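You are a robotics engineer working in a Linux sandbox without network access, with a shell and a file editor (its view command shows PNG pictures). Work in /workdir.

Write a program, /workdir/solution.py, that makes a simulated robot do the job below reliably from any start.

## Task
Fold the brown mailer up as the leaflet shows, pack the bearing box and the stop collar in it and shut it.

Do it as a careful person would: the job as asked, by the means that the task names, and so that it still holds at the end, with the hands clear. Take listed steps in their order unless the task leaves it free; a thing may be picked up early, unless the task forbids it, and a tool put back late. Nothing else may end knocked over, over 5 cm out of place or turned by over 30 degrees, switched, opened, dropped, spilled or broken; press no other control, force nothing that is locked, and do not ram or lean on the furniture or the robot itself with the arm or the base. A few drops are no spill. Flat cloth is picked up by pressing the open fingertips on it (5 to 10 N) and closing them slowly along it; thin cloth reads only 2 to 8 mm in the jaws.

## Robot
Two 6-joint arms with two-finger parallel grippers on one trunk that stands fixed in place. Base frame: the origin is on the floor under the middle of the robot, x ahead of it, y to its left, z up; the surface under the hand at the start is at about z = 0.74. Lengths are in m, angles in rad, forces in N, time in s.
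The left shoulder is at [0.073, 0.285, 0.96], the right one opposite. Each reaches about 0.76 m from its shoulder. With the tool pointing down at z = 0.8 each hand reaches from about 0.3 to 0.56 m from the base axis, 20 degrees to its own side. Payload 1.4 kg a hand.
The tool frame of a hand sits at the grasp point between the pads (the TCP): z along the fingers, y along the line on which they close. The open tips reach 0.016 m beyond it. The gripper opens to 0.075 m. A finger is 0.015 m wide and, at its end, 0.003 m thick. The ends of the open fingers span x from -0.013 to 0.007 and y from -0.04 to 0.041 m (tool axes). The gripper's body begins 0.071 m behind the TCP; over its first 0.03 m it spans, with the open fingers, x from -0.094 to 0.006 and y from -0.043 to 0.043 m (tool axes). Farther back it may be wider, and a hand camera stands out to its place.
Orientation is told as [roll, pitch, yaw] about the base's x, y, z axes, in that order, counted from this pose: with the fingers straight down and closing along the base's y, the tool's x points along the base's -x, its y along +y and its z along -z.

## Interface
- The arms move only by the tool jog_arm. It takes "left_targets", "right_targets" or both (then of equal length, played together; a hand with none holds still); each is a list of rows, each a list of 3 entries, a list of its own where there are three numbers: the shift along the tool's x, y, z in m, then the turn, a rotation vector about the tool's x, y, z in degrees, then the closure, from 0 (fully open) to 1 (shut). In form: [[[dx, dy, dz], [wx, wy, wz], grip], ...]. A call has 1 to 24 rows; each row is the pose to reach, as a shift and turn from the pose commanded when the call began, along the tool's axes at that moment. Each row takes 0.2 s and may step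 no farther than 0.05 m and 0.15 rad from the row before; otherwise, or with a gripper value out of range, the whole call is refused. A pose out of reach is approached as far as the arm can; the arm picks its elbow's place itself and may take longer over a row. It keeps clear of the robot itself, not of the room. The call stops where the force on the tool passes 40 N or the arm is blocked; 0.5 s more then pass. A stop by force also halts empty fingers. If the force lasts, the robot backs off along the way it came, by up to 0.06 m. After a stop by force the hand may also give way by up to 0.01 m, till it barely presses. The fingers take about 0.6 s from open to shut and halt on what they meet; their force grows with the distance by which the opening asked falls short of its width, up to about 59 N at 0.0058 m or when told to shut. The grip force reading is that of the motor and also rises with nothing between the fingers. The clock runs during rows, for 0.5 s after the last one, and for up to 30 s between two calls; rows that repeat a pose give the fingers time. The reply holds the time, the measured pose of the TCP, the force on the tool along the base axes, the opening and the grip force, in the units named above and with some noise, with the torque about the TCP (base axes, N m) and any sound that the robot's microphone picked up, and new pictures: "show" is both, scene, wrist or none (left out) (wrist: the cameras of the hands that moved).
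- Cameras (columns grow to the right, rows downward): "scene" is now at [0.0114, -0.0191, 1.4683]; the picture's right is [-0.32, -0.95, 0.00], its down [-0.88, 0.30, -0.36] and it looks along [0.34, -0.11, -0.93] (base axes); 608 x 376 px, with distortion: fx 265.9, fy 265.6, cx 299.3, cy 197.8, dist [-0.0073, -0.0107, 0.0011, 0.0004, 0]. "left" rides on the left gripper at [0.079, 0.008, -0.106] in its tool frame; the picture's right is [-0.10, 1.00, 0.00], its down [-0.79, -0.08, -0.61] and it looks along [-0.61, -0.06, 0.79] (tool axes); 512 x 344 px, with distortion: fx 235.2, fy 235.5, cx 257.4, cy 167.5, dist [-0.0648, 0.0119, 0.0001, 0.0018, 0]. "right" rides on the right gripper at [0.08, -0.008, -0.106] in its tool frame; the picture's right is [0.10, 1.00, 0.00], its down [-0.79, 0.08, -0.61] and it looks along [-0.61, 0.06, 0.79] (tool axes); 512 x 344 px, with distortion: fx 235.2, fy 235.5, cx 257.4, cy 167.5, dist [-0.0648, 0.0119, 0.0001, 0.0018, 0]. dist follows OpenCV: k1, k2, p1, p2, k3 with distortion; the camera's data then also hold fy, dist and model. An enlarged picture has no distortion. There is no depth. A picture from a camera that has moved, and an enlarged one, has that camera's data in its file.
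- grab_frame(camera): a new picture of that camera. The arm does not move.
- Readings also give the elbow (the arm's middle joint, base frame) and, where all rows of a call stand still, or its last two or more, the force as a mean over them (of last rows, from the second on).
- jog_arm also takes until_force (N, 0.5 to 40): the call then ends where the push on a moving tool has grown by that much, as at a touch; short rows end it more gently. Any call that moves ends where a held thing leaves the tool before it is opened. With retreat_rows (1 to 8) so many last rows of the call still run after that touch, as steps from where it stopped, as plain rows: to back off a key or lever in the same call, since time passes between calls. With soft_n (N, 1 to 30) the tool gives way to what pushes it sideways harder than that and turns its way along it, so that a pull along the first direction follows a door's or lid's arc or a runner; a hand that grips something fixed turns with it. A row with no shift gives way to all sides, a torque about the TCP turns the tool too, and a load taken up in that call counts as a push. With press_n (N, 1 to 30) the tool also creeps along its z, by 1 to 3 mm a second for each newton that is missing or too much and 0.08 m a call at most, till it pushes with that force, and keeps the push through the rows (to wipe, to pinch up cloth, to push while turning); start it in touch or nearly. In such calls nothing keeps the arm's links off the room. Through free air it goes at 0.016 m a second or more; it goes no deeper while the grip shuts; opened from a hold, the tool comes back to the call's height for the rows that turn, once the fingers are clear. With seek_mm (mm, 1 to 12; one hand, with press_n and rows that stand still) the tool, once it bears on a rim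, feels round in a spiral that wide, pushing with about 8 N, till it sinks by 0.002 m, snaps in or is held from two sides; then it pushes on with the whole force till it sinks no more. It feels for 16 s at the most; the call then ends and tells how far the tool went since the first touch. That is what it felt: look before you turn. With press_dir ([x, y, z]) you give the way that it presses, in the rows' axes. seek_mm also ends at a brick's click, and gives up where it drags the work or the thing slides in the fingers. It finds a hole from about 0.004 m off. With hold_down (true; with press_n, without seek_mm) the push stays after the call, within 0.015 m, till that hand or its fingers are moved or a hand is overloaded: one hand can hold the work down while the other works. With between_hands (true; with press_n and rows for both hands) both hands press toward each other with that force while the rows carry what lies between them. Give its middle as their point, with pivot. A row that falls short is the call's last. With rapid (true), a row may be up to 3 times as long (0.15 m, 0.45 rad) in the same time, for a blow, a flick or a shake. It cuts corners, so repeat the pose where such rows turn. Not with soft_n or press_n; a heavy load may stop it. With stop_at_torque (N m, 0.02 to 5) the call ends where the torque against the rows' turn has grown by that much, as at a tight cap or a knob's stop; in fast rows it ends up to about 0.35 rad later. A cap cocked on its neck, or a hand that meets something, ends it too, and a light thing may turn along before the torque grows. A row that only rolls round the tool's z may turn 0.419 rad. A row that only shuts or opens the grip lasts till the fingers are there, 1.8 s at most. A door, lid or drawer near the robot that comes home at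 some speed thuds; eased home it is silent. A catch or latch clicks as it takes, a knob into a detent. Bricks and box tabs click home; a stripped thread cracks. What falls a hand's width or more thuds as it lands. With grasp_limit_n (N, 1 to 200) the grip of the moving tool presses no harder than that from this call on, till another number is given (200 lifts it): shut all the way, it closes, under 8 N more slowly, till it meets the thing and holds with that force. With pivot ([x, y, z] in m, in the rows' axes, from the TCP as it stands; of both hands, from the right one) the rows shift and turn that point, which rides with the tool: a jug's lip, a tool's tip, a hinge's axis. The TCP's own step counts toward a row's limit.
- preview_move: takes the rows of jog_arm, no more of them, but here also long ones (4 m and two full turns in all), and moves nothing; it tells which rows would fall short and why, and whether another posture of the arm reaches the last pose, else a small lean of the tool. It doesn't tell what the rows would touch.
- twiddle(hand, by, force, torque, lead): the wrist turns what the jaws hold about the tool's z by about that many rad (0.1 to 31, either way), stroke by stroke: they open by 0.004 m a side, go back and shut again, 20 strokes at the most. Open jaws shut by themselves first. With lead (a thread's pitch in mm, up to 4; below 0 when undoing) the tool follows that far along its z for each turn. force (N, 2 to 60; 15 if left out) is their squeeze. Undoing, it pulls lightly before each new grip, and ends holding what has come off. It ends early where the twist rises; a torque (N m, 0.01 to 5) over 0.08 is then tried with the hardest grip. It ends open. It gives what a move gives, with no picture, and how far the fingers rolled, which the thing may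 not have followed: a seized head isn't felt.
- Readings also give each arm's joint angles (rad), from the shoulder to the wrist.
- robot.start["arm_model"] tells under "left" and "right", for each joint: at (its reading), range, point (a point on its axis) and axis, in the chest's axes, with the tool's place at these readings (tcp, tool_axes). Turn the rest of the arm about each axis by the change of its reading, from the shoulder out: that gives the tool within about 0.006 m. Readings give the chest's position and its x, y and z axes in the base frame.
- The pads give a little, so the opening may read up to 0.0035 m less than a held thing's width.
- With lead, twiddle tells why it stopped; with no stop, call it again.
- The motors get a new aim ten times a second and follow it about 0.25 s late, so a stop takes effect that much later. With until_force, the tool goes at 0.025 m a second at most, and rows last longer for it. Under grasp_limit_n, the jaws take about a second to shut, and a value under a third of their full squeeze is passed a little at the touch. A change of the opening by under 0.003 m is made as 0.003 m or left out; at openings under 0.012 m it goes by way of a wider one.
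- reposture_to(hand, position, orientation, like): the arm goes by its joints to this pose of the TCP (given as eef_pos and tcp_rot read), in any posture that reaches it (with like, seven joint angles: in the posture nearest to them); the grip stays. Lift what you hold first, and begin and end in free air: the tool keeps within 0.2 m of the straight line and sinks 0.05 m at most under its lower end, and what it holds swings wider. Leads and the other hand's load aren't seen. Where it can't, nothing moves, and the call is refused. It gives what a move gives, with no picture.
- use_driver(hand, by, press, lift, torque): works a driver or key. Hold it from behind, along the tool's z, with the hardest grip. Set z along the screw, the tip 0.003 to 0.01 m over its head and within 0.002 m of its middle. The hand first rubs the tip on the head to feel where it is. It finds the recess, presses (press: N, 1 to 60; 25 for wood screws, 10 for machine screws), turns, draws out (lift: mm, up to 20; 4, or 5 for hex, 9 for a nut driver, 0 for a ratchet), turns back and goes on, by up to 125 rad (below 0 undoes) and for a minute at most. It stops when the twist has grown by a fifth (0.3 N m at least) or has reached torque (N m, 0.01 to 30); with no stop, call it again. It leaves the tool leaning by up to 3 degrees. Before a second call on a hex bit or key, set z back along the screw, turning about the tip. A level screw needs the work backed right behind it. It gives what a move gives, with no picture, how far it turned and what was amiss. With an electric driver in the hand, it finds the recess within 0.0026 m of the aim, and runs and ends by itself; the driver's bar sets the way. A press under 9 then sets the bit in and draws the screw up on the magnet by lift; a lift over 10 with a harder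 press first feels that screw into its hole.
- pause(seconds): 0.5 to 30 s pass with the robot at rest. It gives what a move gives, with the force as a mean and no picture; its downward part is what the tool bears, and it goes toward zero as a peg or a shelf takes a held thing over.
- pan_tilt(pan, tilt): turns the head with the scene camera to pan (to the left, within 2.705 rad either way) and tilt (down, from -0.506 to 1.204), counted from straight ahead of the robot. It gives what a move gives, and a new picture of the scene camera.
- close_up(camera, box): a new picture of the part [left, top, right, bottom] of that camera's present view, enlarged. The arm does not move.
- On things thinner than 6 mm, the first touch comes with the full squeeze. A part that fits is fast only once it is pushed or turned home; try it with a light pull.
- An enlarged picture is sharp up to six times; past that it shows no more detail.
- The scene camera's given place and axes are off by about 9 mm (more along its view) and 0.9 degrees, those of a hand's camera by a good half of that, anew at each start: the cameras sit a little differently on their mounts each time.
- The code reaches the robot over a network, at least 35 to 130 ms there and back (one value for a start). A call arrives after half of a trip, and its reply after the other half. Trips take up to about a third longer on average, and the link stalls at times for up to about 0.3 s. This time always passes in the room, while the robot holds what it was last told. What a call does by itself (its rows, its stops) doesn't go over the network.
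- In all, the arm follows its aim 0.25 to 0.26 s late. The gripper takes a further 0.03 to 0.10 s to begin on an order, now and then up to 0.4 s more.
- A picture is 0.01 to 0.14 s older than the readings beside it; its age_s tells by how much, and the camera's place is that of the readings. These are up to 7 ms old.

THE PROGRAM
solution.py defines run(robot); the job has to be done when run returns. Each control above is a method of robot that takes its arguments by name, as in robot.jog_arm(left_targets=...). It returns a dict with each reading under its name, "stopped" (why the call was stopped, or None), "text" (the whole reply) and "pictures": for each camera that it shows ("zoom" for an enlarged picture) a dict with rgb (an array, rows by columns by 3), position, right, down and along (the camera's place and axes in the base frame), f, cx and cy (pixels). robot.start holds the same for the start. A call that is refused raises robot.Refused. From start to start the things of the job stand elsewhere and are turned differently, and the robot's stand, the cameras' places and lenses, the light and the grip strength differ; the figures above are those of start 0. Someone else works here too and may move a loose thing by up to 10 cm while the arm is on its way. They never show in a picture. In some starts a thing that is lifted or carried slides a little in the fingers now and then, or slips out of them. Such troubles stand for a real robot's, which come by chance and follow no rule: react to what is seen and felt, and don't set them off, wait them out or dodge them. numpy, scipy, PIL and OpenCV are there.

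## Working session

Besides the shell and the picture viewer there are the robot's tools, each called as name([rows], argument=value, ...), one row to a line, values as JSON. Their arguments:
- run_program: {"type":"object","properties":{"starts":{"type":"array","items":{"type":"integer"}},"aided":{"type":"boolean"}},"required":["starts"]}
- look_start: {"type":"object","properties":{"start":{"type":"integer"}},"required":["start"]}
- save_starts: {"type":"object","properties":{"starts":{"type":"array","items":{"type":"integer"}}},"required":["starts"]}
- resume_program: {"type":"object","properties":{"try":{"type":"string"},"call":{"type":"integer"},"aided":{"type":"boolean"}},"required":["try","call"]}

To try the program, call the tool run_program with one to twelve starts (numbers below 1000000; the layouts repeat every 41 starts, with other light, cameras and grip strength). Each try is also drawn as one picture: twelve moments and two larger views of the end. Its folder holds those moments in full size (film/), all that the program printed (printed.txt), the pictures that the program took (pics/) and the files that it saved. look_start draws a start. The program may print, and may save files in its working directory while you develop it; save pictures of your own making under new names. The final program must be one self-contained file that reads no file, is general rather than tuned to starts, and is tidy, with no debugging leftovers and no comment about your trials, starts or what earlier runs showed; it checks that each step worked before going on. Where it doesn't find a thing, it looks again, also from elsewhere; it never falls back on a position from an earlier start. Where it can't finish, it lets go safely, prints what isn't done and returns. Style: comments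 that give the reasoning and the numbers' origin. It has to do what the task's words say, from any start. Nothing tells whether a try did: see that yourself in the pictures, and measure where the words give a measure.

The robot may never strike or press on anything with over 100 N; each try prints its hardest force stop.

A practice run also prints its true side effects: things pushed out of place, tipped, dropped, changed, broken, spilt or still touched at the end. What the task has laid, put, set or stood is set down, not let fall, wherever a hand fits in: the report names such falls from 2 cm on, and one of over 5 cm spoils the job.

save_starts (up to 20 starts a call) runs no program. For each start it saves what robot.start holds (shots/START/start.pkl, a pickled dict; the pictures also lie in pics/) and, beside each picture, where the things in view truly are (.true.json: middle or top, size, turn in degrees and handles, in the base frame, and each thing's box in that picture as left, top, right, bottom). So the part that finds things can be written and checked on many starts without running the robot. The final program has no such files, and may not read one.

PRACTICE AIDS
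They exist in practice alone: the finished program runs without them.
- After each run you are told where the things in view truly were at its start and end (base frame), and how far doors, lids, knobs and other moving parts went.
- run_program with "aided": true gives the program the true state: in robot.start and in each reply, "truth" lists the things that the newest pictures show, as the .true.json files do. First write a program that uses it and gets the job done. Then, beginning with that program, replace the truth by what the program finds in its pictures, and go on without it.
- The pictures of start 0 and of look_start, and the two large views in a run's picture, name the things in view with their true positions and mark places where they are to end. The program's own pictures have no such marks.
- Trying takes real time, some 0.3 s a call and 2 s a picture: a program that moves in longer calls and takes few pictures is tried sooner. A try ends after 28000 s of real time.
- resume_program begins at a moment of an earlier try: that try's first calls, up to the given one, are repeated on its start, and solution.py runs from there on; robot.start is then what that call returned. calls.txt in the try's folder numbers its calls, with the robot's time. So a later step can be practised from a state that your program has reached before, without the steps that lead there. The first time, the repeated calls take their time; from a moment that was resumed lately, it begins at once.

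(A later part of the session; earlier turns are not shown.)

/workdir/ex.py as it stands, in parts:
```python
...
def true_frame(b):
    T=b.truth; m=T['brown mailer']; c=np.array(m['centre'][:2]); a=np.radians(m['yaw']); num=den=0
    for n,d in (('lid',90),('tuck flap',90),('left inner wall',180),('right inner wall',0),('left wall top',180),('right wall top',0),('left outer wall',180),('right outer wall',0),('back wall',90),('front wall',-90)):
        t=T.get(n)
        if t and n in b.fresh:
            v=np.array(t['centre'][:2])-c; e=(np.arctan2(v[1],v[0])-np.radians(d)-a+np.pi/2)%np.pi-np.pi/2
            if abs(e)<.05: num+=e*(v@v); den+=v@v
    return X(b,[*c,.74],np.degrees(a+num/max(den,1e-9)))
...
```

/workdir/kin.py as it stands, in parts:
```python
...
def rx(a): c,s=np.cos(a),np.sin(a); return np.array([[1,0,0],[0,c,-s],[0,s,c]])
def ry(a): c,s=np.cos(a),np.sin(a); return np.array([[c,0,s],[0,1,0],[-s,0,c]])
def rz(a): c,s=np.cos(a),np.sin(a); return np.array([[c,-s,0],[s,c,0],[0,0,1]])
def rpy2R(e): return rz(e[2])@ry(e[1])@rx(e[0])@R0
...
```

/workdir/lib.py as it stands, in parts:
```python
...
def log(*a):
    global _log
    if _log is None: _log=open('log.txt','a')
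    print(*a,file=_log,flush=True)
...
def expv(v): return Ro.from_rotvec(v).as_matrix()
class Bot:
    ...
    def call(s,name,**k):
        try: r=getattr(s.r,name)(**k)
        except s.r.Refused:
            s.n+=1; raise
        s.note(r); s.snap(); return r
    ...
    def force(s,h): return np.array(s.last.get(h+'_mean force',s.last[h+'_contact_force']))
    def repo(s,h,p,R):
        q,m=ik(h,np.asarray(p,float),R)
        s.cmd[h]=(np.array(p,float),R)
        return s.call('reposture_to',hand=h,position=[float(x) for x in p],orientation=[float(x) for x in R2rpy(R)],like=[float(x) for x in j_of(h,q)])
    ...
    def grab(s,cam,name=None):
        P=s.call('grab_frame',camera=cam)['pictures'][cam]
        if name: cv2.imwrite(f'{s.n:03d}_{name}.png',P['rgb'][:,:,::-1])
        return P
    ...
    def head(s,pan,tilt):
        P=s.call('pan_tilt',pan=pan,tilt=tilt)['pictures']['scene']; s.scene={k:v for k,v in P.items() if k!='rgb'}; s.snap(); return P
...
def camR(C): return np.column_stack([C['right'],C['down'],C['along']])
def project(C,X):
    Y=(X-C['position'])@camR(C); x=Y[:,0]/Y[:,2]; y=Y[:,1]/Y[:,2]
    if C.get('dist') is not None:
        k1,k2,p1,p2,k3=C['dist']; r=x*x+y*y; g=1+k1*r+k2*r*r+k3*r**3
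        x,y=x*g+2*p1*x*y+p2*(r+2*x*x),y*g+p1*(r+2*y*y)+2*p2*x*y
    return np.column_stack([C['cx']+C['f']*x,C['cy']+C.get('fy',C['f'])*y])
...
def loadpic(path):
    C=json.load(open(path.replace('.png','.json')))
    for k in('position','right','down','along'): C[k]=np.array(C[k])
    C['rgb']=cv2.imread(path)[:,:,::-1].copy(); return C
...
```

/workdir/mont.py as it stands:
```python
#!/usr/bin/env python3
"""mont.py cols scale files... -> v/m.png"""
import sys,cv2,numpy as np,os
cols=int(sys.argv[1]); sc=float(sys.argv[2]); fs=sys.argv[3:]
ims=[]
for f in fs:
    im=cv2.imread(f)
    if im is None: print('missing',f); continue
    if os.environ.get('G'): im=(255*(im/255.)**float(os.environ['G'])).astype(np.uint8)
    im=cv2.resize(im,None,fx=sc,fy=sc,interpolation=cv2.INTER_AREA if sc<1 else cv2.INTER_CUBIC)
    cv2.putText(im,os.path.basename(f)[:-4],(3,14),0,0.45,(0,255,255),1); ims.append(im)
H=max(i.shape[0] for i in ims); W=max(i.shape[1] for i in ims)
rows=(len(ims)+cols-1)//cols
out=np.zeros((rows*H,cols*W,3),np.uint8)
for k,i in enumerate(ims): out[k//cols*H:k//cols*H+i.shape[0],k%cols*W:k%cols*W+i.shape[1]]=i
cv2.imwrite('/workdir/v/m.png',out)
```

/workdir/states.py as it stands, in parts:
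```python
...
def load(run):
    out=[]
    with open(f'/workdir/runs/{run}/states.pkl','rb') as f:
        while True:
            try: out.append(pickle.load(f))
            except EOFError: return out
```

View /workdir/v/m.png

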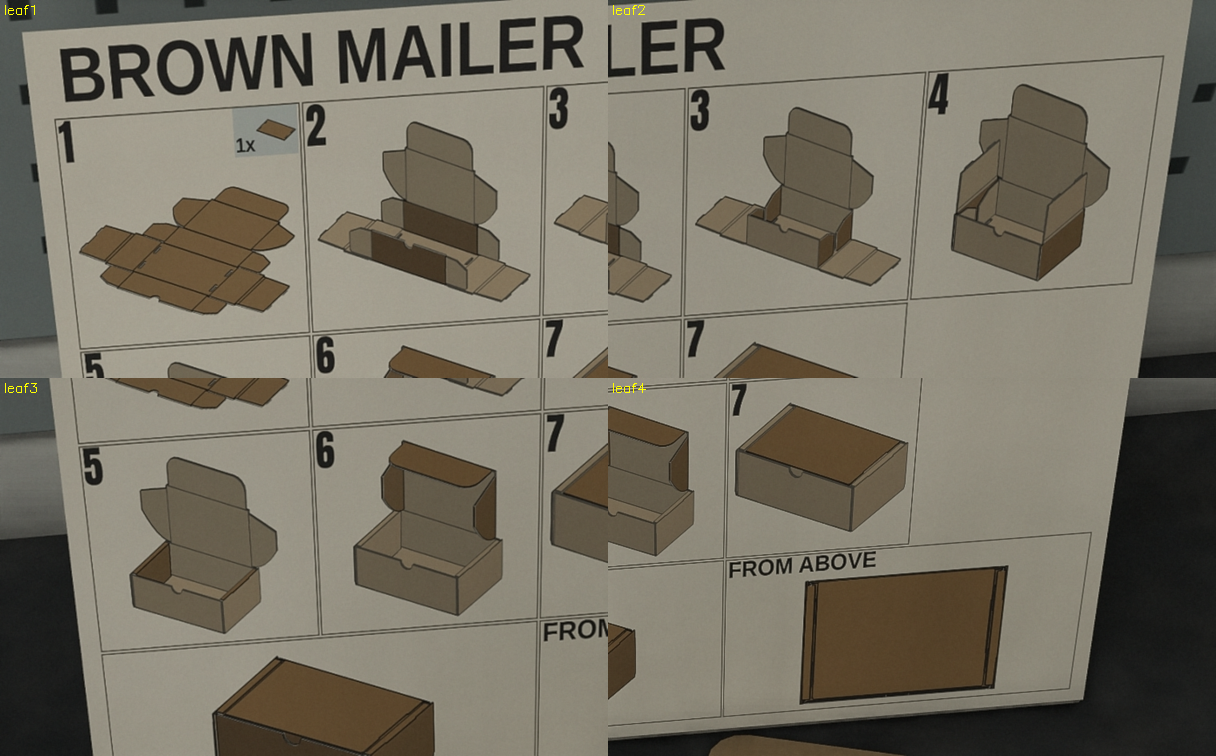

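```bash
cd /workdir && cat shots/17/pics/000_scene.true.json | head -c 3000; echo; cat runs/015_start18/log.txt | head -40; cat runs/015_start18/calls.txt | head -30; cat runs/015_start11/log.txt | head
```

```text
{"time_s": 0.0, "things": [{"name": "brown mailer", "centre": [0.416, -0.052, 0.741], "size": [0.186, 0.113, 0.003], "yaw": -105.0, "tilt": 0, "foot_top_z": [0.74, 0.743], "box": [256, 163, 327, 205]}, {"name": "bearing box", "centre": [0.534, 0.222, 0.749], "size": [0.054, 0.054, 0.018], "yaw": 45.0, "tilt": 0, "foot_top_z": [0.74, 0.758], "box": [177, 148, 205, 173]}, {"name": "brown mailer inside", "top": [0.42, -0.053, 0.743], "size": [0.142, 0.086], "yaw": -105.0}, {"name": "stop collar", "centre": [0.528, -0.239, 0.748], "size": [0.044, 0.044, 0.017], "yaw": 26.0, "tilt": 0, "foot_top_z": [0.74, 0.757], "box": [341, 132, 357, 147]}, {"name": "brown mailer right inner wall", "centre": [0.367, -0.24, 0.742], "handles": [[0.362, -0.262, 0.742]], "moves": "turns", "axis": [-0.97, 0.25, 0.0], "pivot": [0.375, -0.21, 0.742], "now": -0.0, "shut_open": [90.0, 0.0], "box": [351, 170, 375, 207]}, {"name": "brown mailer right wall top", "centre": [0.376, -0.207, 0.742], "moves": "turns", "axis": [-0.97, 0.25, 0.0], "pivot": [0.377, -0.203, 0.742], "now": -0.0, "shut_open": [90.0, 0.0], "box": [349, 170, 352, 206]}, {"name": "brown mailer right outer wall", "centre": [0.385, -0.173, 0.742], "moves": "turns", "axis": [-0.97, 0.25, 0.0], "pivot": [0.393, -0.142, 0.741], "now": 0.0, "shut_open": [90.0, 0.0], "box": [325, 168, 350, 207]}, {"name": "brown mailer right front ear", "centre": [0.303, -0.141, 0.742], "handles": [[0.302, -0.161, 0.742]], "moves": "turns", "axis": [-0.97, 0.25, 0.0], "pivot": [0.308, -0.117, 0.741], "now": 0.0, "shut_open": [90.0, 0.0], "box":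 [322, 205, 344, 226]}, {"name": "brown mailer left inner wall", "centre": [0.465, 0.136, 0.742], "handles": [[0.471, 0.159, 0.742]], "moves": "turns", "axis": [0.97, -0.25, 0.0], "pivot": [0.457, 0.106, 0.742], "now": 0.0, "shut_open": [90.0, 0.0], "box": [208, 162, 237, 196]}]}
4 hold l [-32.4 -83.8   8. ] F [-4.1 -0.3 20. ]  | M [0.403, -0.059, 0.742] -74.0 tilt 0
6 table r [151.4 -81.5  -0. ] F [-0.3 -1.   6. ]  | M [0.403, -0.059, 0.742] -74.0 tilt 0
7 seek r [146.1 -81.1   0.5] F [4.7 1.6 4.7]  | M [0.403, -0.059, 0.742] -74.0 tilt 0
8 edge r [146.1 -81.8   0.7] F [ 2.4 -0.4  0.2]  | M [0.403, -0.059, 0.742] -74.0 tilt 0
9 edge r [145.1 -81.9   0.9] F [6.4 0.2 1.9]  | M [0.403, -0.059, 0.742] -74.0 tilt 0
10 lift r [129.7 -81.3  38.3] F [6.  0.4 4.4] RFE=46 | M [0.403, -0.059, 0.742] -74.0 tilt 0
11 rel r [166.3 -81.6  43.3] F [-1.7 -1.7  0.8] RFE=20 | M [0.403, -0.059, 0.742] -74.0 tilt 0
12 under r [144.2 -82.6   3.1] F [ 2.9 -0.1  0.9] RFE=19 | M [0.403, -0.059, 0.742] -74.0 tilt 0
13 top90 r [105.  -82.5  37.9] F [ 1.2  0.7 -0.4] RFE=80 | M [0.403, -0.059, 0.742] -74.0 tilt 0
14 rel r [133.3 -82.7  16.3] F [-0.2  0.1  0.9] RFE=45 | M [0.403, -0.059, 0.742] -74.0 tilt 0
15 top175 r [ 62.3 -80.7  18.9] F [1.  0.8 0.9] RFE=154 | M [0.403, -0.059, 0.742] -74.0 tilt 0
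16 rel r [130.8 -82.6  13.4] F [ 0.6  0.4 -0.1] RFE=80 | M [0.403, -0.059, 0.742] -74.0 tilt 0
17 top180 r [ 58.3 -80.5   9.7] F [-0.2 -0.5  0.8] RFE=169 | M [0.403, -0.059, 0.742] -74.0 tilt 0
18 pressed r [ 60.2 -80.6   6.9] F [ 0.2 -1.2  8.7] RFE=172 | M [0.403, -0.059, 0.742] -74.0 tilt 0
19 rel r [129.4 -83.7  16.4] F [ 1.  -1.2  0.3] RFE=96 | M [0.403, -0.059, 0.742] -74.0 tilt 0
20 unfold r [130.3 -83.1  15.6] F [-0.3 -0.3  0.3] RFE=20 | M [0.403, -0.06, 0.742] -74.0 tilt 0
21 rel r [ 76.5 -82.4  34.7] F [ 0.4  1.4 -0.6] RFE=52 | M [0.403, -0.06, 0.742] -74.0 tilt 0
1 1.3 s pan_tilt
2 2.5 s reposture_to
3 4.5 s jog_arm
4 6.5 s jog_arm
5 7.5 s reposture_to
6 9.5 s jog_arm
7 11.9 s jog_arm
8 13.1 s jog_arm
9 14.7 s jog_arm
10 20.1 s jog_arm
11 22.9 s jog_arm
12 25.7 s jog_arm
13 27.7 s jog_arm
14 29.2 s jog_arm
15 32.2 s jog_arm
16 34.4 s jog_arm
17 37.6 s jog_arm
18 39.6 s jog_arm
19 42.0 s jog_arm
20 46.8 s jog_arm
21 48.8 s jog_arm
22 51.5 s pan_tilt
4 hold l [-38.5 -83.9   4.2] F [-0.5 -0.2 16.1]  | M [0.365, -0.149, 0.742] -114.0 tilt 0
6 table r [151.5 -82.1   7. ] F [ 0.2 -0.5  0.7]  | M [0.365, -0.149, 0.742] -114.0 tilt 0
7 seek r [130.  -85.   18.7] F [ 0.4 -0.7  0.5]  | M [0.365, -0.149, 0.742] -114.0 tilt 0
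8 edge r [116.  -77.6  35.7] F [ 0.4  0.4 -0.9]  | M [0.365, -0.149, 0.742] -114.0 tilt 0
9 edge r [ 88.4 -62.8  57.8] F [ 0.6 -0.3  0.5]  | M [0.365, -0.149, 0.742] -114.0 tilt 0
11 lift r [ 50.7 -56.8 115.3] F [ 0.6 -0.5  0. ]  | M [0.365, -0.149, 0.742] -114.0 tilt 0
12 rel r [ 83.4 -55.5 134. ] F [-0.1  1.3 -0.4]  | M [0.365, -0.149, 0.742] -114.0 tilt 0
13 under r [ 80.5 -65.4  76. ] F [ 0.2 -1.3  0.7]  | M [0.365, -0.149, 0.742] -114.0 tilt 0
14 top90 r [ 42.1 -62.9 113. ] F [ 1.  -0.8  0.2]  | M [0.365, -0.149, 0.742] -114.0 tilt 0
15 rel r [ 73.3 -61.7  88.3] F [0.3 0.1 0.3]  | M [0.365, -0.149, 0.742] -114.0 tilt 0
```

```bash
cd /workdir && ./mont.py 3 0.85 shots/0/pics/000_{scene,left,right}.png shots/14/pics/000_{scene,left,right}.png shots/12/pics/000_{scene,left,right}.png; cat shots/0/pics/000_left.json; python3 -c "import matplotlib" ; python3 -c "import numba"; python3 -c "import cv2,scipy,numpy;print(cv2.__version__,scipy.__version__,numpy.__version__)"
```

```text
{"position": [0.1926, 0.0276, 1.0597], "right": [0.1003, 0.995, 0.0003], "down": [0.7831, -0.0791, 0.6168], "along": [0.6137, -0.0616, -0.7872], "f": 235.2, "cx": 257.4, "cy": 167.5, "fy": 235.5, "dist": [-0.0648, 0.0119, 0.0001, 0.0018, 0], "model": "radial", "age_s": 0.02}4.12.0 1.16.1 2.3.5Traceback (most recent call last):
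  File "<string>", line 1, in <module>
    import matplotlib
ModuleNotFoundError: No module named 'matplotlib'
Traceback (most recent call last):
  File "<string>", line 1, in <module>
    import numba
ModuleNotFoundError: No module named 'numba'
```

View /workdir/v/m.png

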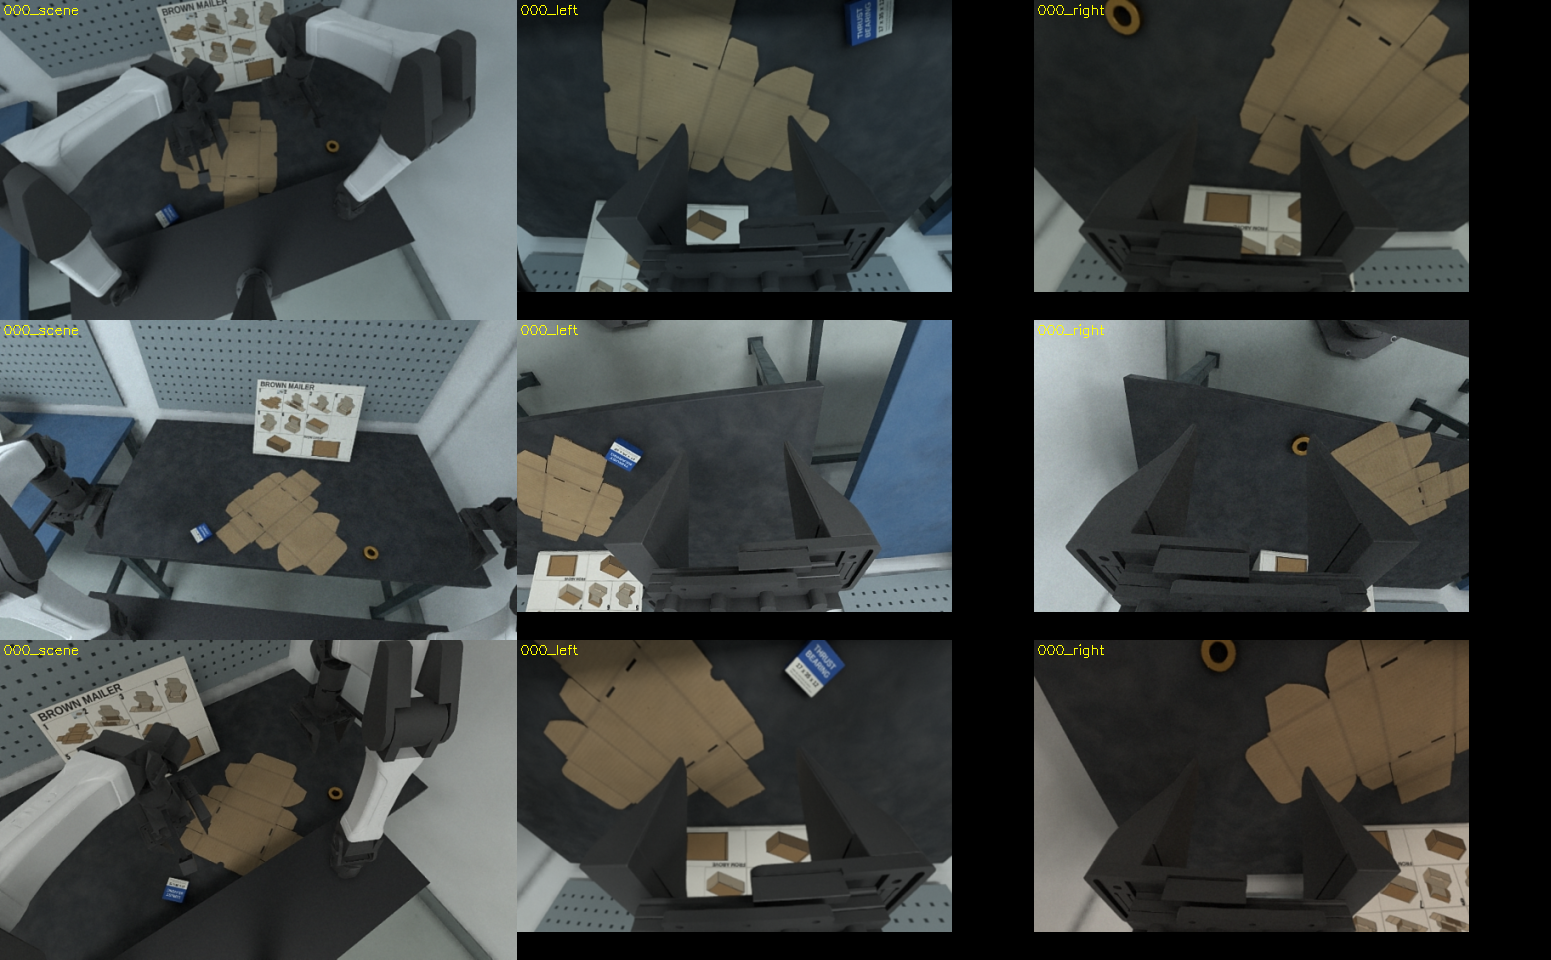

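```bash
cd /workdir && cat > model.py <<'E'
from lib import *
def _arc(cx,cy,r,a0,a1,n): return [(cx+r*np.cos(a),cy+r*np.sin(a)) for a in np.radians(np.linspace(a0,a1,n))]
def _sym(h): return h+[(-x,y) for x,y in h[::-1]]
# name: parent, point on the hinge, direction in which the flap lies, outline
PAN={'base':(None,None,None,[(93.3,-56.5),(93.3,56.5),(-93.3,56.5),(-93.3,-56.5)]),
 'front':('base',(0,-56.5),(0,-1),_sym([(90,-56.5),(90,-119)]+_arc(0,-119,11,0,75,4))),
 'back':('base',(0,56.5),(0,1),_sym([(90,56.5),(90,119.5)])),
 'lid':('back',(0,119.5),(0,1),_sym([(82,119.5),(82,229.2)])),
 'tuck':('lid',(0,229.2),(0,1),_sym([(76.5,229.2)]+_arc(56.5,266,20,0,90,5)))}
for s,n in((1,'R'),(-1,'L')):
    m=lambda P,t=1:[(s*x,t*y) for x,y in P]
    ear=[(90,59.5),(137,59.5),(141,63),(141,103),(117,116.5),(90,117.5)]
    PAN['bear'+n]=('back',(s*90,0),(s,0),m(ear)); PAN['fear'+n]=('front',(s*90,0),(s,0),m(ear,-1))
    PAN['outer'+n]=('base',(s*93.3,0),(s,0),m([(93.3,-57.5),(156.3,-57.5),(156.3,57.5),(93.3,57.5)]))
    PAN['top'+n]=('outer'+n,(s*156.3,0),(s,0),m([(156.3,-55),(163,-55),(163,55),(156.3,55)]))
    h=[(163,53.5),(223,50.5),(223,40),(226,38),(226,20),(223,18)]
    PAN['inner'+n]=('top'+n,(s*163,0),(s,0),m(h+[(x,-y) for x,y in h[::-1]]))
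    PAN['wing'+n]=('lid',(s*82,0),(s,0),m([(82,123),(90,123),(108,133),(124,149),(134.5,168),(134.5,205),(82,222.5)]))
TRUE={'front':'front wall','back':'back wall','lid':'lid','tuck':'tuck flap'}
for n,w in(('R','right'),('L','left')):
    TRUE.update({'bear'+n:w+' back ear','fear'+n:w+' front ear','outer'+n:w+' outer wall','top'+n:w+' wall top','inner'+n:w+' inner wall','wing'+n:w+' lid wing'})
def frames(A):
    """flat coordinates (mm, z from the card's middle) -> mailer frame, for hinge angles A in degrees"""
    T={}
    for n,(par,h,d,_) in PAN.items():
        if par is None: T[n]=(np.eye(3),np.array([0,0,1.5])); continue
        a=np.radians(A.get(n,0)); R=ry(-a*d[0]) if d[0] else rx(a*d[1]); h=np.array([*h,0.])
        Rp,tp=T[par]; T[n]=(Rp@R,tp+Rp@(h-R@h))
    return T
def _samples(step):
    S={}
    for n,(_,_,_,P) in PAN.items():
        P=np.array(P,float); Q=np.roll(P,-1,0)
        if np.sum(P[:,0]*Q[:,1]-P[:,1]*Q[:,0])<0: P=P[::-1]; Q=np.roll(P,-1,0)
        pts=[];ring=[]
        for a,b in zip(P,Q):
            L=np.linalg.norm(b-a); k=max(1,int(round(L/step))); t=(b-a)/L
            ring+=[[*(a+(b-a)*i/k),0] for i in range(k)]
            if L>5: pts+=[[*(a+(b-a)*(i+.5)/k),0,*t,0] for i in range(k)]
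        S[n]=(np.array(ring),np.array(pts))
    return S
SAMP=_samples(7.)
def toworld(pose,P): return np.array([pose[0],pose[1],.74])+(P/1000.)@rz(pose[2]).T
def brown(rgb):
    f=rgb.astype(np.float32); return f[...,0]-f[...,2]+.1*(f[...,1])*0
def chroma(rgb):
    f=cv2.GaussianBlur(rgb.astype(np.float32),(0,0),.8); return (f[...,0]-f[...,2])/(f.sum(2)+15)
def silhouette(C,pose,A):
    """returns panel name index, flat coords of silhouette points, image normals"""
    T=frames(A); H,W=C['rgb'].shape[:2]; mask=np.zeros((H,W),np.uint8); out=[]
    for n,(ring,_) in SAMP.items():
        R,t=T[n]
        for z in(-1.5,0,1.5):
            X=toworld(pose,(ring+[0,0,z])@R.T+t); Y=(X-C['position'])@camR(C); Y[:,2]=np.maximum(Y[:,2],.02)
            Y[:,:2]=np.clip(Y[:,:2],-1.6*Y[:,2:],1.6*Y[:,2:])
            U=project(C,C['position']+Y@camR(C).T); cv2.fillPoly(mask,[np.round(np.clip(U,-4000,4000)*8).astype(np.int32)],1,shift=3)
    for n,(_,S) in SAMP.items():
        R,t=T[n]; P=S[:,:3]; w=lambda Q:toworld(pose,Q@R.T+t)
        Y=(w(P)-C['position'])@camR(C); ok=(Y[:,2]>.03)&(np.hypot(Y[:,0],Y[:,1])<1.6*Y[:,2])
        U=project(C,w(P)); tg=project(C,w(P+S[:,3:]))-U; nm=np.column_stack([tg[:,1],-tg[:,0]]); ln=np.linalg.norm(nm,axis=1); nm/=ln[:,None]+1e-9
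        o=project(C,w(P+np.cross(S[:,3:],[0,0,1])))-U; nm*=np.sign(np.sum(o*nm,1))[:,None]
        z=1.5*np.sign(np.sum((project(C,w(P+[0,0,1]))-U)*nm,1)); P=P+z[:,None]*[0,0,1]; U=project(C,w(P))
        ok&=(U[:,0]>4)&(U[:,0]<W-5)&(U[:,1]>4)&(U[:,1]<H-5)
        for d in(2.5,4):
            V=np.round(U+d*nm).astype(int); ok&=mask[np.clip(V[:,1],0,H-1),np.clip(V[:,0],0,W-1)]==0
        out.append((n,P[ok],U[ok],nm[ok]))
    return out,mask
def seek(B,U,N,rng):
    """offset along N of the strongest fall of B; nan where there's none"""
    s=np.arange(-rng-1.5,rng+1.51,.5); tg=np.column_stack([-N[:,1],N[:,0]]); prof=0
    for k in(-1,0,1):
        V=(U[:,None]+s[None,:,None]*N[:,None]+k*tg[:,None]).astype(np.float32)
        prof=prof+cv2.remap(B,V[...,0],V[...,1],cv2.INTER_LINEAR,borderMode=cv2.BORDER_REPLICATE)/3
    g=prof[:,:-4]-prof[:,4:]; sc=s[2:-2]; gi=g*(1-.3*(sc/rng)**2); i=np.clip(np.argmax(gi,1),1,len(sc)-2); r=np.arange(len(U))
    a,b,c=g[r,i-1],g[r,i],g[r,i+1]; d=sc[i]+.25*np.clip((a-c)/np.minimum(a-2*b+c,-1e-6),-2,2)
    return np.where((b>6)&(abs(d)<rng),d,np.nan)
def moved(C,v):
    C=dict(C); R=expv(v[3:])@camR(C); C['position']=C['position']+v[:3]; C['right'],C['down'],C['along']=R.T; return C
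def fit(build,x,sig,pics,ranges=(14,9,5,3,2,2)):
    """build(x)->(cams,pose,A); sig: prior spread about the given x"""
    x0=np.array(x,float); x=x0.copy(); sig=np.array(sig,float); Bs=[cv2.GaussianBlur(brown(C['rgb']),(0,0),.6) for C in pics]
    for rng in ranges:
        cams,pose,A=build(x); obs=[]; tot=0
        for k,(C,B) in enumerate(zip(cams,Bs)):
            for n,P,U,N in silhouette(C,pose,A)[0]:
                if len(P):
                    d=seek(B,U,N,rng); ok=np.isfinite(d); tot+=len(d)
                    if ok.any(): obs.append((k,n,P[ok],(U+d[:,None]*N)[ok],N[ok]))
        if not obs: return x0,dict(n=0,tot=tot,rms=9,obs=[])
        def res(x):
            cams,pose,A=build(x); T=frames(A)
            return np.concatenate([np.sum((project(cams[k],toworld(pose,P@T[n][0].T+T[n][1]))-U)*N,1) for k,n,P,U,N in obs])
        r=res(x); J=np.column_stack([(res(x+np.eye(len(x))[i]*sig[i]*.01)-r)/.01 for i in range(len(x))]); dx=np.zeros(len(x)); s=max(rng/4,.4)
        for _ in range(6):
            e=r+J@dx; w=1/(1+(e/s)**2)**2/s**2/2
            Hs=J.T@(J*w[:,None])+np.eye(len(x)); dx=np.linalg.solve(Hs,-J.T@(w*r)-(x-x0)/sig)
        x=x+dx*sig
    e=res(x); g=abs(e)<1.2
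    return x,dict(n=int(g.sum()),tot=tot,rms=float(np.sqrt(np.mean(e[g]**2))) if g.any() else 9,sd=np.sqrt(np.diag(np.linalg.inv(Hs)))*sig,obs=obs,e=e,H=Hs/np.outer(sig,sig))
def draw(C,pose,A,k=2,col=(0,255,0)):
    im=cv2.resize(C['rgb'][:,:,::-1],None,fx=k,fy=k,interpolation=cv2.INTER_CUBIC); im=(255*(im/255.)**.65).astype(np.uint8)
    for n,P,U,N in silhouette(C,pose,A)[0]:
        for u in U: cv2.circle(im,tuple(np.round(((u+.5)*k-.5)*8).astype(int)),8,col,-1,cv2.LINE_AA,3)
    return im
def find_blank(C,res=.004):
    Bm=(chroma(C['rgb'])>.08).astype(np.float32); xs=np.arange(-.15,1.05,res); ys=np.arange(-.75,.75,res); X,Y=np.meshgrid(xs,ys,indexing='ij')
    P=np.column_stack([X.ravel(),Y.ravel(),np.full(X.size,.743)]); U=project(C,P).astype(np.float32).reshape(*X.shape,2)
    Yc=(P-C['position'])@camR(C); U[(np.hypot(Yc[:,0],Yc[:,1])>1.6*Yc[:,2]).reshape(X.shape)]=-9
    O=cv2.remap(Bm,U[...,0],U[...,1],cv2.INTER_LINEAR); n=int(.31/res); best=(-1,)
    for yaw in np.radians(np.arange(-180,180,4)):
        t=np.zeros((2*n+1,2*n+1),np.uint8)
        for _,_,_,p in PAN.values():
            q=np.array(p)/1000.@rz(yaw)[:2,:2].T/res+n; cv2.fillPoly(t,[np.round(q[:,::-1]*8).astype(np.int32)],1,shift=3)
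        k=2*t.astype(np.float32)-cv2.dilate(t,np.ones((9,9),np.uint8))
        S=cv2.matchTemplate(O,k,cv2.TM_CCORR)/t.sum(); i,j=np.unravel_index(S.argmax(),S.shape)
        if S[i,j]>best[0]: best=(S[i,j],np.array([xs[i+n],ys[j+n],yaw]))
    return best
E
cat > t_find.py <<'E'
from model import *
import sys
ims=[]
for s in range(20):
    C=loadpic(f'shots/{s}/pics/000_scene.png'); t=time.time()
    sc,p=find_blank(C); t1=time.time()
    x,i=fit(lambda x:([C],x,{}),p,[.02,.02,.1],[C],(6,4,3,2))
    m=[t for t in json.load(open(f'shots/{s}/pics/000_scene.true.json'))['things'] if t['name']=='brown mailer']
    e=(np.round((x[:2]-m[0]['centre'][:2])*1000),round(np.degrees(x[2])-m[0]['yaw'],1)) if m else None
    print(s,round(float(sc),2),e,i['n'],i['tot'],round(i['rms'],2),round(t1-t,2),round(time.time()-t1,2))
E
python3 t_find.py
```

```text
0 0.65 (array([-14.,   7.]), np.float64(0.6)) 161 231 0.45 0.21 0.08
1 0.9 (array([11., -5.]), np.float64(-0.3)) 148 227 0.48 0.2 0.08
2 0.77 (array([6., 4.]), np.float64(-0.8)) 142 229 0.33 0.19 0.08
3 0.82 (array([ 14., -15.]), np.float64(-0.2)) 95 226 0.55 0.21 0.08
4 0.84 (array([-15.,   8.]), np.float64(-0.4)) 135 230 0.57 0.19 0.08
5 0.79 (array([0., 4.]), np.float64(-0.1)) 82 231 0.6 0.16 0.07
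6 0.9 (array([ 7., -3.]), np.float64(-0.7)) 148 225 0.44 0.19 0.08
7 0.92 (array([11.,  2.]), np.float64(-1.1)) 135 227 0.62 0.19 0.09
8 0.97 (array([6., 3.]), np.float64(0.3)) 156 227 0.53 0.17 0.07
9 0.97 (array([-14., -13.]), np.float64(1.0)) 226 227 0.39 0.17 0.06
10 0.81 (array([-3., 13.]), np.float64(-1.2)) 165 233 0.35 0.15 0.07
11 0.95 (array([-2., 16.]), np.float64(-0.7)) 202 228 0.45 0.16 0.07
12 0.79 (array([-5., -6.]), np.float64(1.2)) 145 230 0.33 0.17 0.07
13 0.84 (array([  6., -15.]), np.float64(0.9)) 166 226 0.4 0.19 0.08
14 0.95 (array([14., -4.]), np.float64(-0.7)) 229 230 0.27 0.19 0.08
15 0.66 (array([  6., -10.]), np.float64(0.3)) 115 230 0.39 0.16 0.08
16 0.95 (array([-12.,  11.]), np.float64(-0.7)) 167 228 0.6 0.18 0.08
17 0.92 (array([11.,  2.]), np.float64(0.6)) 126 226 0.54 0.19 0.08
18 0.87 (array([  9., -11.]), np.float64(0.4)) 110 226 0.52 0.17 0.08
19 0.92 (array([-7., -7.]), np.float64(0.6)) 169 224 0.57 0.18 0.08
```

```bash
cd /workdir && cat > solution.py <<'E'
import sys; sys.path.insert(0,'/workdir')
from ex import *
def run(robot):
    b=Bot(robot); rng=np.random.default_rng(1); out=[]
    for h in SIDE: b.repo(h,[.33,.42*SIDE[h],.98],rpy2R([0,0,0]))
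    S=b.head(0,1.2); x=true_frame(b); out.append(('scene',S,None))
    for h in SIDE:
        k=0
        while k<18:
            R=rpy2R(np.radians([-SIDE[h]*rng.uniform(-15,45),rng.uniform(-40,25),rng.uniform(-100,100)]))
            p=x.O+[rng.uniform(-.12,.14),SIDE[h]*rng.uniform(-.08,.2),rng.uniform(.06,.18)]
            c=p+R@[.079,0,-.106]; a=R@[-.78,0,.62]; g=c+a*(.74-c[2])/a[2]
            if ik(h,p,R)[1]<.1 or a[2]>-.4 or np.linalg.norm(g-x.O-[.03,0,0])>.12 or c[0]<.23: continue
            try: b.repo(h,p,R)
            except robot.Refused as e: log('refused',p,e); continue
            b.call('pause',seconds=.5)
            P=b.grab(h); k+=1
            out.append((h,P,dict(j=b.last[h+'_joint angles'],cmd=(p,R),pose=b.pose(h),F=b.force(h))))
        b.repo(h,[.33,.42*SIDE[h],.98],rpy2R([0,0,0]))
    pickle.dump((x.O,x.M,out),open('cal.pkl','wb'))
E
python3 - <<'E'
import pickle
d=pickle.load(open('/workdir/shots/9/start.pkl','rb'))
print(list(d.keys())); print(d['arm_model']['left']); print({k:v for k,v in d['pictures']['left'].items() if k!='rgb'})
E
```

```text
['stopped', 'text', 't', 'left_eef_pos', 'left_tcp_rot', 'left_contact_force', 'left_moment', 'left_grip_width', 'left_gripper_force', 'left_joint angles', 'left_elbow', 'right_eef_pos', 'right_tcp_rot', 'right_contact_force', 'right_moment', 'right_grip_width', 'right_gripper_force', 'right_joint angles', 'right_elbow', 'chest position', 'chest axes', 'head pan, tilt', 'pictures', 'arm_model']
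{'at': [-0.61907, 0.0761, 0.0, 1.71356, 1.34373, 1.58319, -0.61767], 'range': [[-2.58309, 3.01942], [-1.53589, 2.05949], [0.0, 0.0], [0.03491, 3.05433], [-1.53589, 1.53589], [0.03491, 3.10669], [-2.05949, 2.05949]], 'point': [[0.06, 0.3, -0.0409], [0.0763, 0.3116, 0.0], [0.0763, 0.3116, 0.0], [0.0926, 0.3232, 0.2632], [0.298, 0.4696, 0.2686], [0.3307, 0.4929, 0.1949], [0.2985, 0.4705, 0.1593]], 'axis': [[0.0, 0.0, -1.0], [-0.5803, 0.8144, 0.0], [0.0, 0.0, 0.0], [-0.5803, 0.8144, 0.0], [-0.5803, 0.8144, 0.0], [0.8144, 0.5803, 0.0082], [0.0005, -0.0149, 0.9999]], 'slides': [False, False, False, False, False, False, False], 'tcp': [0.2544, 0.4724, 0.0283], 'tool_axes': [[-1.0, -0.0015, 0.0005], [-0.0015, 0.9999, 0.0149], [-0.0005, 0.0149, -0.9999]]}
{'position': array([0.175 , 0.4774, 1.0955]), 'right': array([0.0957, 0.9953, 0.0164]), 'down': array([ 0.7869, -0.0857,  0.611 ]), 'along': array([ 0.6096, -0.0455, -0.7915]), 'f': 235.2, 'cx': 257.4, 'cy': 167.5, 'fy': 235.5, 'dist': array([-0.0648,  0.0119,  0.0001,  0.0018,  0.    ]), 'model': 'radial', 'age_s': 0.035}
```

run_program(starts=[9,17], aided=true)

```text
start 9: the program ran to its end; ended at 94 s after 113 calls; force stops 0; side effects: none; picture: runs/016_start9/film.png
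truly, at the start (base frame, m): brown mailer middle [0.342, 0.016, 0.741], turned -96.0 degrees; bearing box middle [0.442, 0.244, 0.749], turned -58.0 degrees; brown mailer inside top [0.346, 0.015, 0.743], turned -96.0 degrees; stop collar middle [0.455, -0.201, 0.748], turned -100.0 degrees; brown mailer right inner wall middle [0.323, -0.177, 0.741], turned to 0.0 degrees (shut 90.0, open 0.0); brown mailer right wall top middle [0.326, -0.143, 0.741], turned to 0.0 degrees (shut 90.0, open 0.0); brown mailer right outer wall middle [0.329, -0.109, 0.741], turned to -0.0 degrees (shut 90.0, open 0.0); brown mailer right back ear middle [0.417, -0.107, 0.741], turned to 0.0 degrees (shut 90.0, open 0.0); brown mailer right front ear middle [0.244, -0.09, 0.741], turned to -0.0 degrees (shut 90.0, open 0.0); brown mailer right lid wing middle [0.505, -0.106, 0.741], turned to 0.0 degrees (shut 90.0, open 0.0); brown mailer back wall middle [0.429, 0.007, 0.741], turned to -0.0 degrees (shut 90.0, open 0.0); brown mailer front wall middle [0.254, 0.024, 0.741], turned to 0.0 degrees (shut 90.0, open 0.0); brown mailer lid middle [0.515, -0.001, 0.741], turned to -0.0 degrees (shut 90.0, open 0.0); brown mailer tuck flap middle [0.598, -0.009, 0.741], turned to -0.0 degrees (shut 90.0, open 0.0); brown mailer left inner wall middle [0.36, 0.209, 0.741], turned to 0.0 degrees (shut 90.0, open 0.0); brown mailer left back ear middle [0.439, 0.122, 0.741], turned to 0.0 degrees (shut 90.0, open 0.0)
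truly, at the end (base frame, m): brown mailer middle [0.342, 0.016, 0.741], turned -96.0 degrees; bearing box middle [0.442, 0.244, 0.749], turned -58.0 degrees; brown mailer inside top [0.346, 0.015, 0.743], turned -96.0 degrees; stop collar middle [0.455, -0.201, 0.748], turned -100.0 degrees; brown mailer left inner wall middle [0.36, 0.209, 0.741], turned to 0.0 degrees (shut 90.0, open 0.0); brown mailer right inner wall middle [0.323, -0.177, 0.741], turned to 0.0 degrees (shut 90.0, open 0.0); brown mailer left wall top middle [0.357, 0.175, 0.741], turned to 0.0 degrees (shut 90.0, open 0.0); brown mailer right wall top middle [0.326, -0.143, 0.741], turned to 0.0 degrees (shut 90.0, open 0.0); brown mailer left outer wall middle [0.354, 0.14, 0.741], turned to -0.0 degrees (shut 90.0, open 0.0); brown mailer left front ear middle [0.266, 0.139, 0.741], turned to -0.0 degrees (shut 90.0, open 0.0); brown mailer right outer wall middle [0.329, -0.109, 0.741], turned to -0.0 degrees (shut 90.0, open 0.0); brown mailer left back ear middle [0.439, 0.122, 0.741], turned to 0.0 degrees (shut 90.0, open 0.0); brown mailer right back ear middle [0.417, -0.107, 0.741], turned to 0.0 degrees (shut 90.0, open 0.0); brown mailer right front ear middle [0.244, -0.09, 0.741], turned to -0.0 degrees (shut 90.0, open 0.0); brown mailer right lid wing middle [0.505, -0.106, 0.741], turned to 0.0 degrees (shut 90.0, open 0.0); brown mailer left lid wing middle [0.526, 0.104, 0.741], turned to 0.0 degrees (shut 90.0, open 0.0)
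truly, parts that move: brown mailer right inner wall turns from 90 (shut) to 0 (open) degrees: 0 at the start, 0 to 0 on the way, 0 at the end; brown mailer right wall top turns from 90 (shut) to 0 (open) degrees: 0 at the start, 0 to 0 on the way, 0 at the end; brown mailer right outer wall turns from 90 (shut) to 0 (open) degrees: -0 at the start, -0 to -0 on the way, -0 at the end; brown mailer right back ear turns from 90 (shut) to 0 (open) degrees: 0 at the start, 0 to 0 on the way, 0 at the end; brown mailer right front ear turns from 90 (shut) to 0 (open) degrees: -0 at the start, -0 to -0 on the way, -0 at the end; brown mailer right lid wing turns from 90 (shut) to 0 (open) degrees: 0 at the start, 0 to 0 on the way, 0 at the end; brown mailer back wall turns from 90 (shut) to 0 (open) degrees: -0 at the start, -0 to -0 on the way, -0 at the end; brown mailer front wall turns from 90 (shut) to 0 (open) degrees: 0 at the start, 0 to 0 on the way, 0 at the end

start 17: the program ran to its end; ended at 90 s after 113 calls; force stops 0; side effects: none; picture: runs/016_start17/film.png
truly, at the start (base frame, m): brown mailer middle [0.416, -0.052, 0.741], turned -105.0 degrees; bearing box middle [0.534, 0.222, 0.749], turned 45.0 degrees; brown mailer inside top [0.42, -0.053, 0.743], turned -105.0 degrees; stop collar middle [0.528, -0.239, 0.748], turned 26.0 degrees; brown mailer right inner wall middle [0.367, -0.24, 0.742], turned to -0.0 degrees (shut 90.0, open 0.0); brown mailer right wall top middle [0.376, -0.207, 0.742], turned to -0.0 degrees (shut 90.0, open 0.0); brown mailer right outer wall middle [0.385, -0.173, 0.742], turned to 0.0 degrees (shut 90.0, open 0.0); brown mailer right front ear middle [0.303, -0.141, 0.742],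 turned to 0.0 degrees (shut 90.0, open 0.0); brown mailer left inner wall middle [0.465, 0.136, 0.742], turned to 0.0 degrees (shut 90.0, open 0.0)
truly, at the end (base frame, m): brown mailer middle [0.416, -0.052, 0.741], turned -105.0 degrees; bearing box middle [0.534, 0.222, 0.749], turned 45.0 degrees; brown mailer inside top [0.42, -0.053, 0.743], turned -105.0 degrees; stop collar middle [0.528, -0.239, 0.748], turned 26.0 degrees; brown mailer right inner wall middle [0.367, -0.24, 0.742], turned to -0.0 degrees (shut 90.0, open 0.0); brown mailer right wall top middle [0.376, -0.207, 0.742], turned to -0.0 degrees (shut 90.0, open 0.0); brown mailer right outer wall middle [0.385, -0.173, 0.742], turned to 0.0 degrees (shut 90.0, open 0.0); brown mailer right back ear middle [0.471, -0.185, 0.742], turned to 0.0 degrees (shut 90.0, open 0.0); brown mailer right front ear middle [0.303, -0.141, 0.742], turned to 0.0 degrees (shut 90.0, open 0.0); brown mailer left inner wall middle [0.465, 0.136, 0.742], turned to 0.0 degrees (shut 90.0, open 0.0); brown mailer right lid wing middle [0.559, -0.198, 0.742], turned to -0.0 degrees (shut 90.0, open 0.0); brown mailer left front ear middle [0.361, 0.081, 0.741], turned to -0.0 degrees (shut 90.0, open 0.0); brown mailer left wall top middle [0.456, 0.103, 0.742], turned to 0.0 degrees (shut 90.0, open 0.0); brown mailer left outer wall middle [0.448, 0.069, 0.742], turned to 0.0 degrees (shut 90.0, open 0.0)
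truly, parts that move: brown mailer right inner wall turns from 90 (shut) to 0 (open) degrees: -0 at the start, -0 to -0 on the way, -0 at the end; brown mailer right wall top turns from 90 (shut) to 0 (open) degrees: -0 at the start, -0 to -0 on the way, -0 at the end; brown mailer right outer wall turns from 90 (shut) to 0 (open) degrees: 0 at the start, 0 to 0 on the way, 0 at the end; brown mailer right front ear turns from 90 (shut) to 0 (open) degrees: 0 at the start, 0 to 0 on the way, 0 at the end; brown mailer left inner wall turns from 90 (shut) to 0 (open) degrees: 0 at the start, 0 to 0 on the way, 0 at the end; brown mailer left front ear turns from 90 (shut) to 0 (open) degrees: -0 at the start, -0 to -0 on the way, -0 at the end; brown mailer left wall top turns from 90 (shut) to 0 (open) degrees: 0 at the start, 0 to 0 on the way, 0 at the end; brown mailer left outer wall turns from 90 (shut) to 0 (open) degrees: 0 at the start, 0 to 0 on the way, 0 at the end
```

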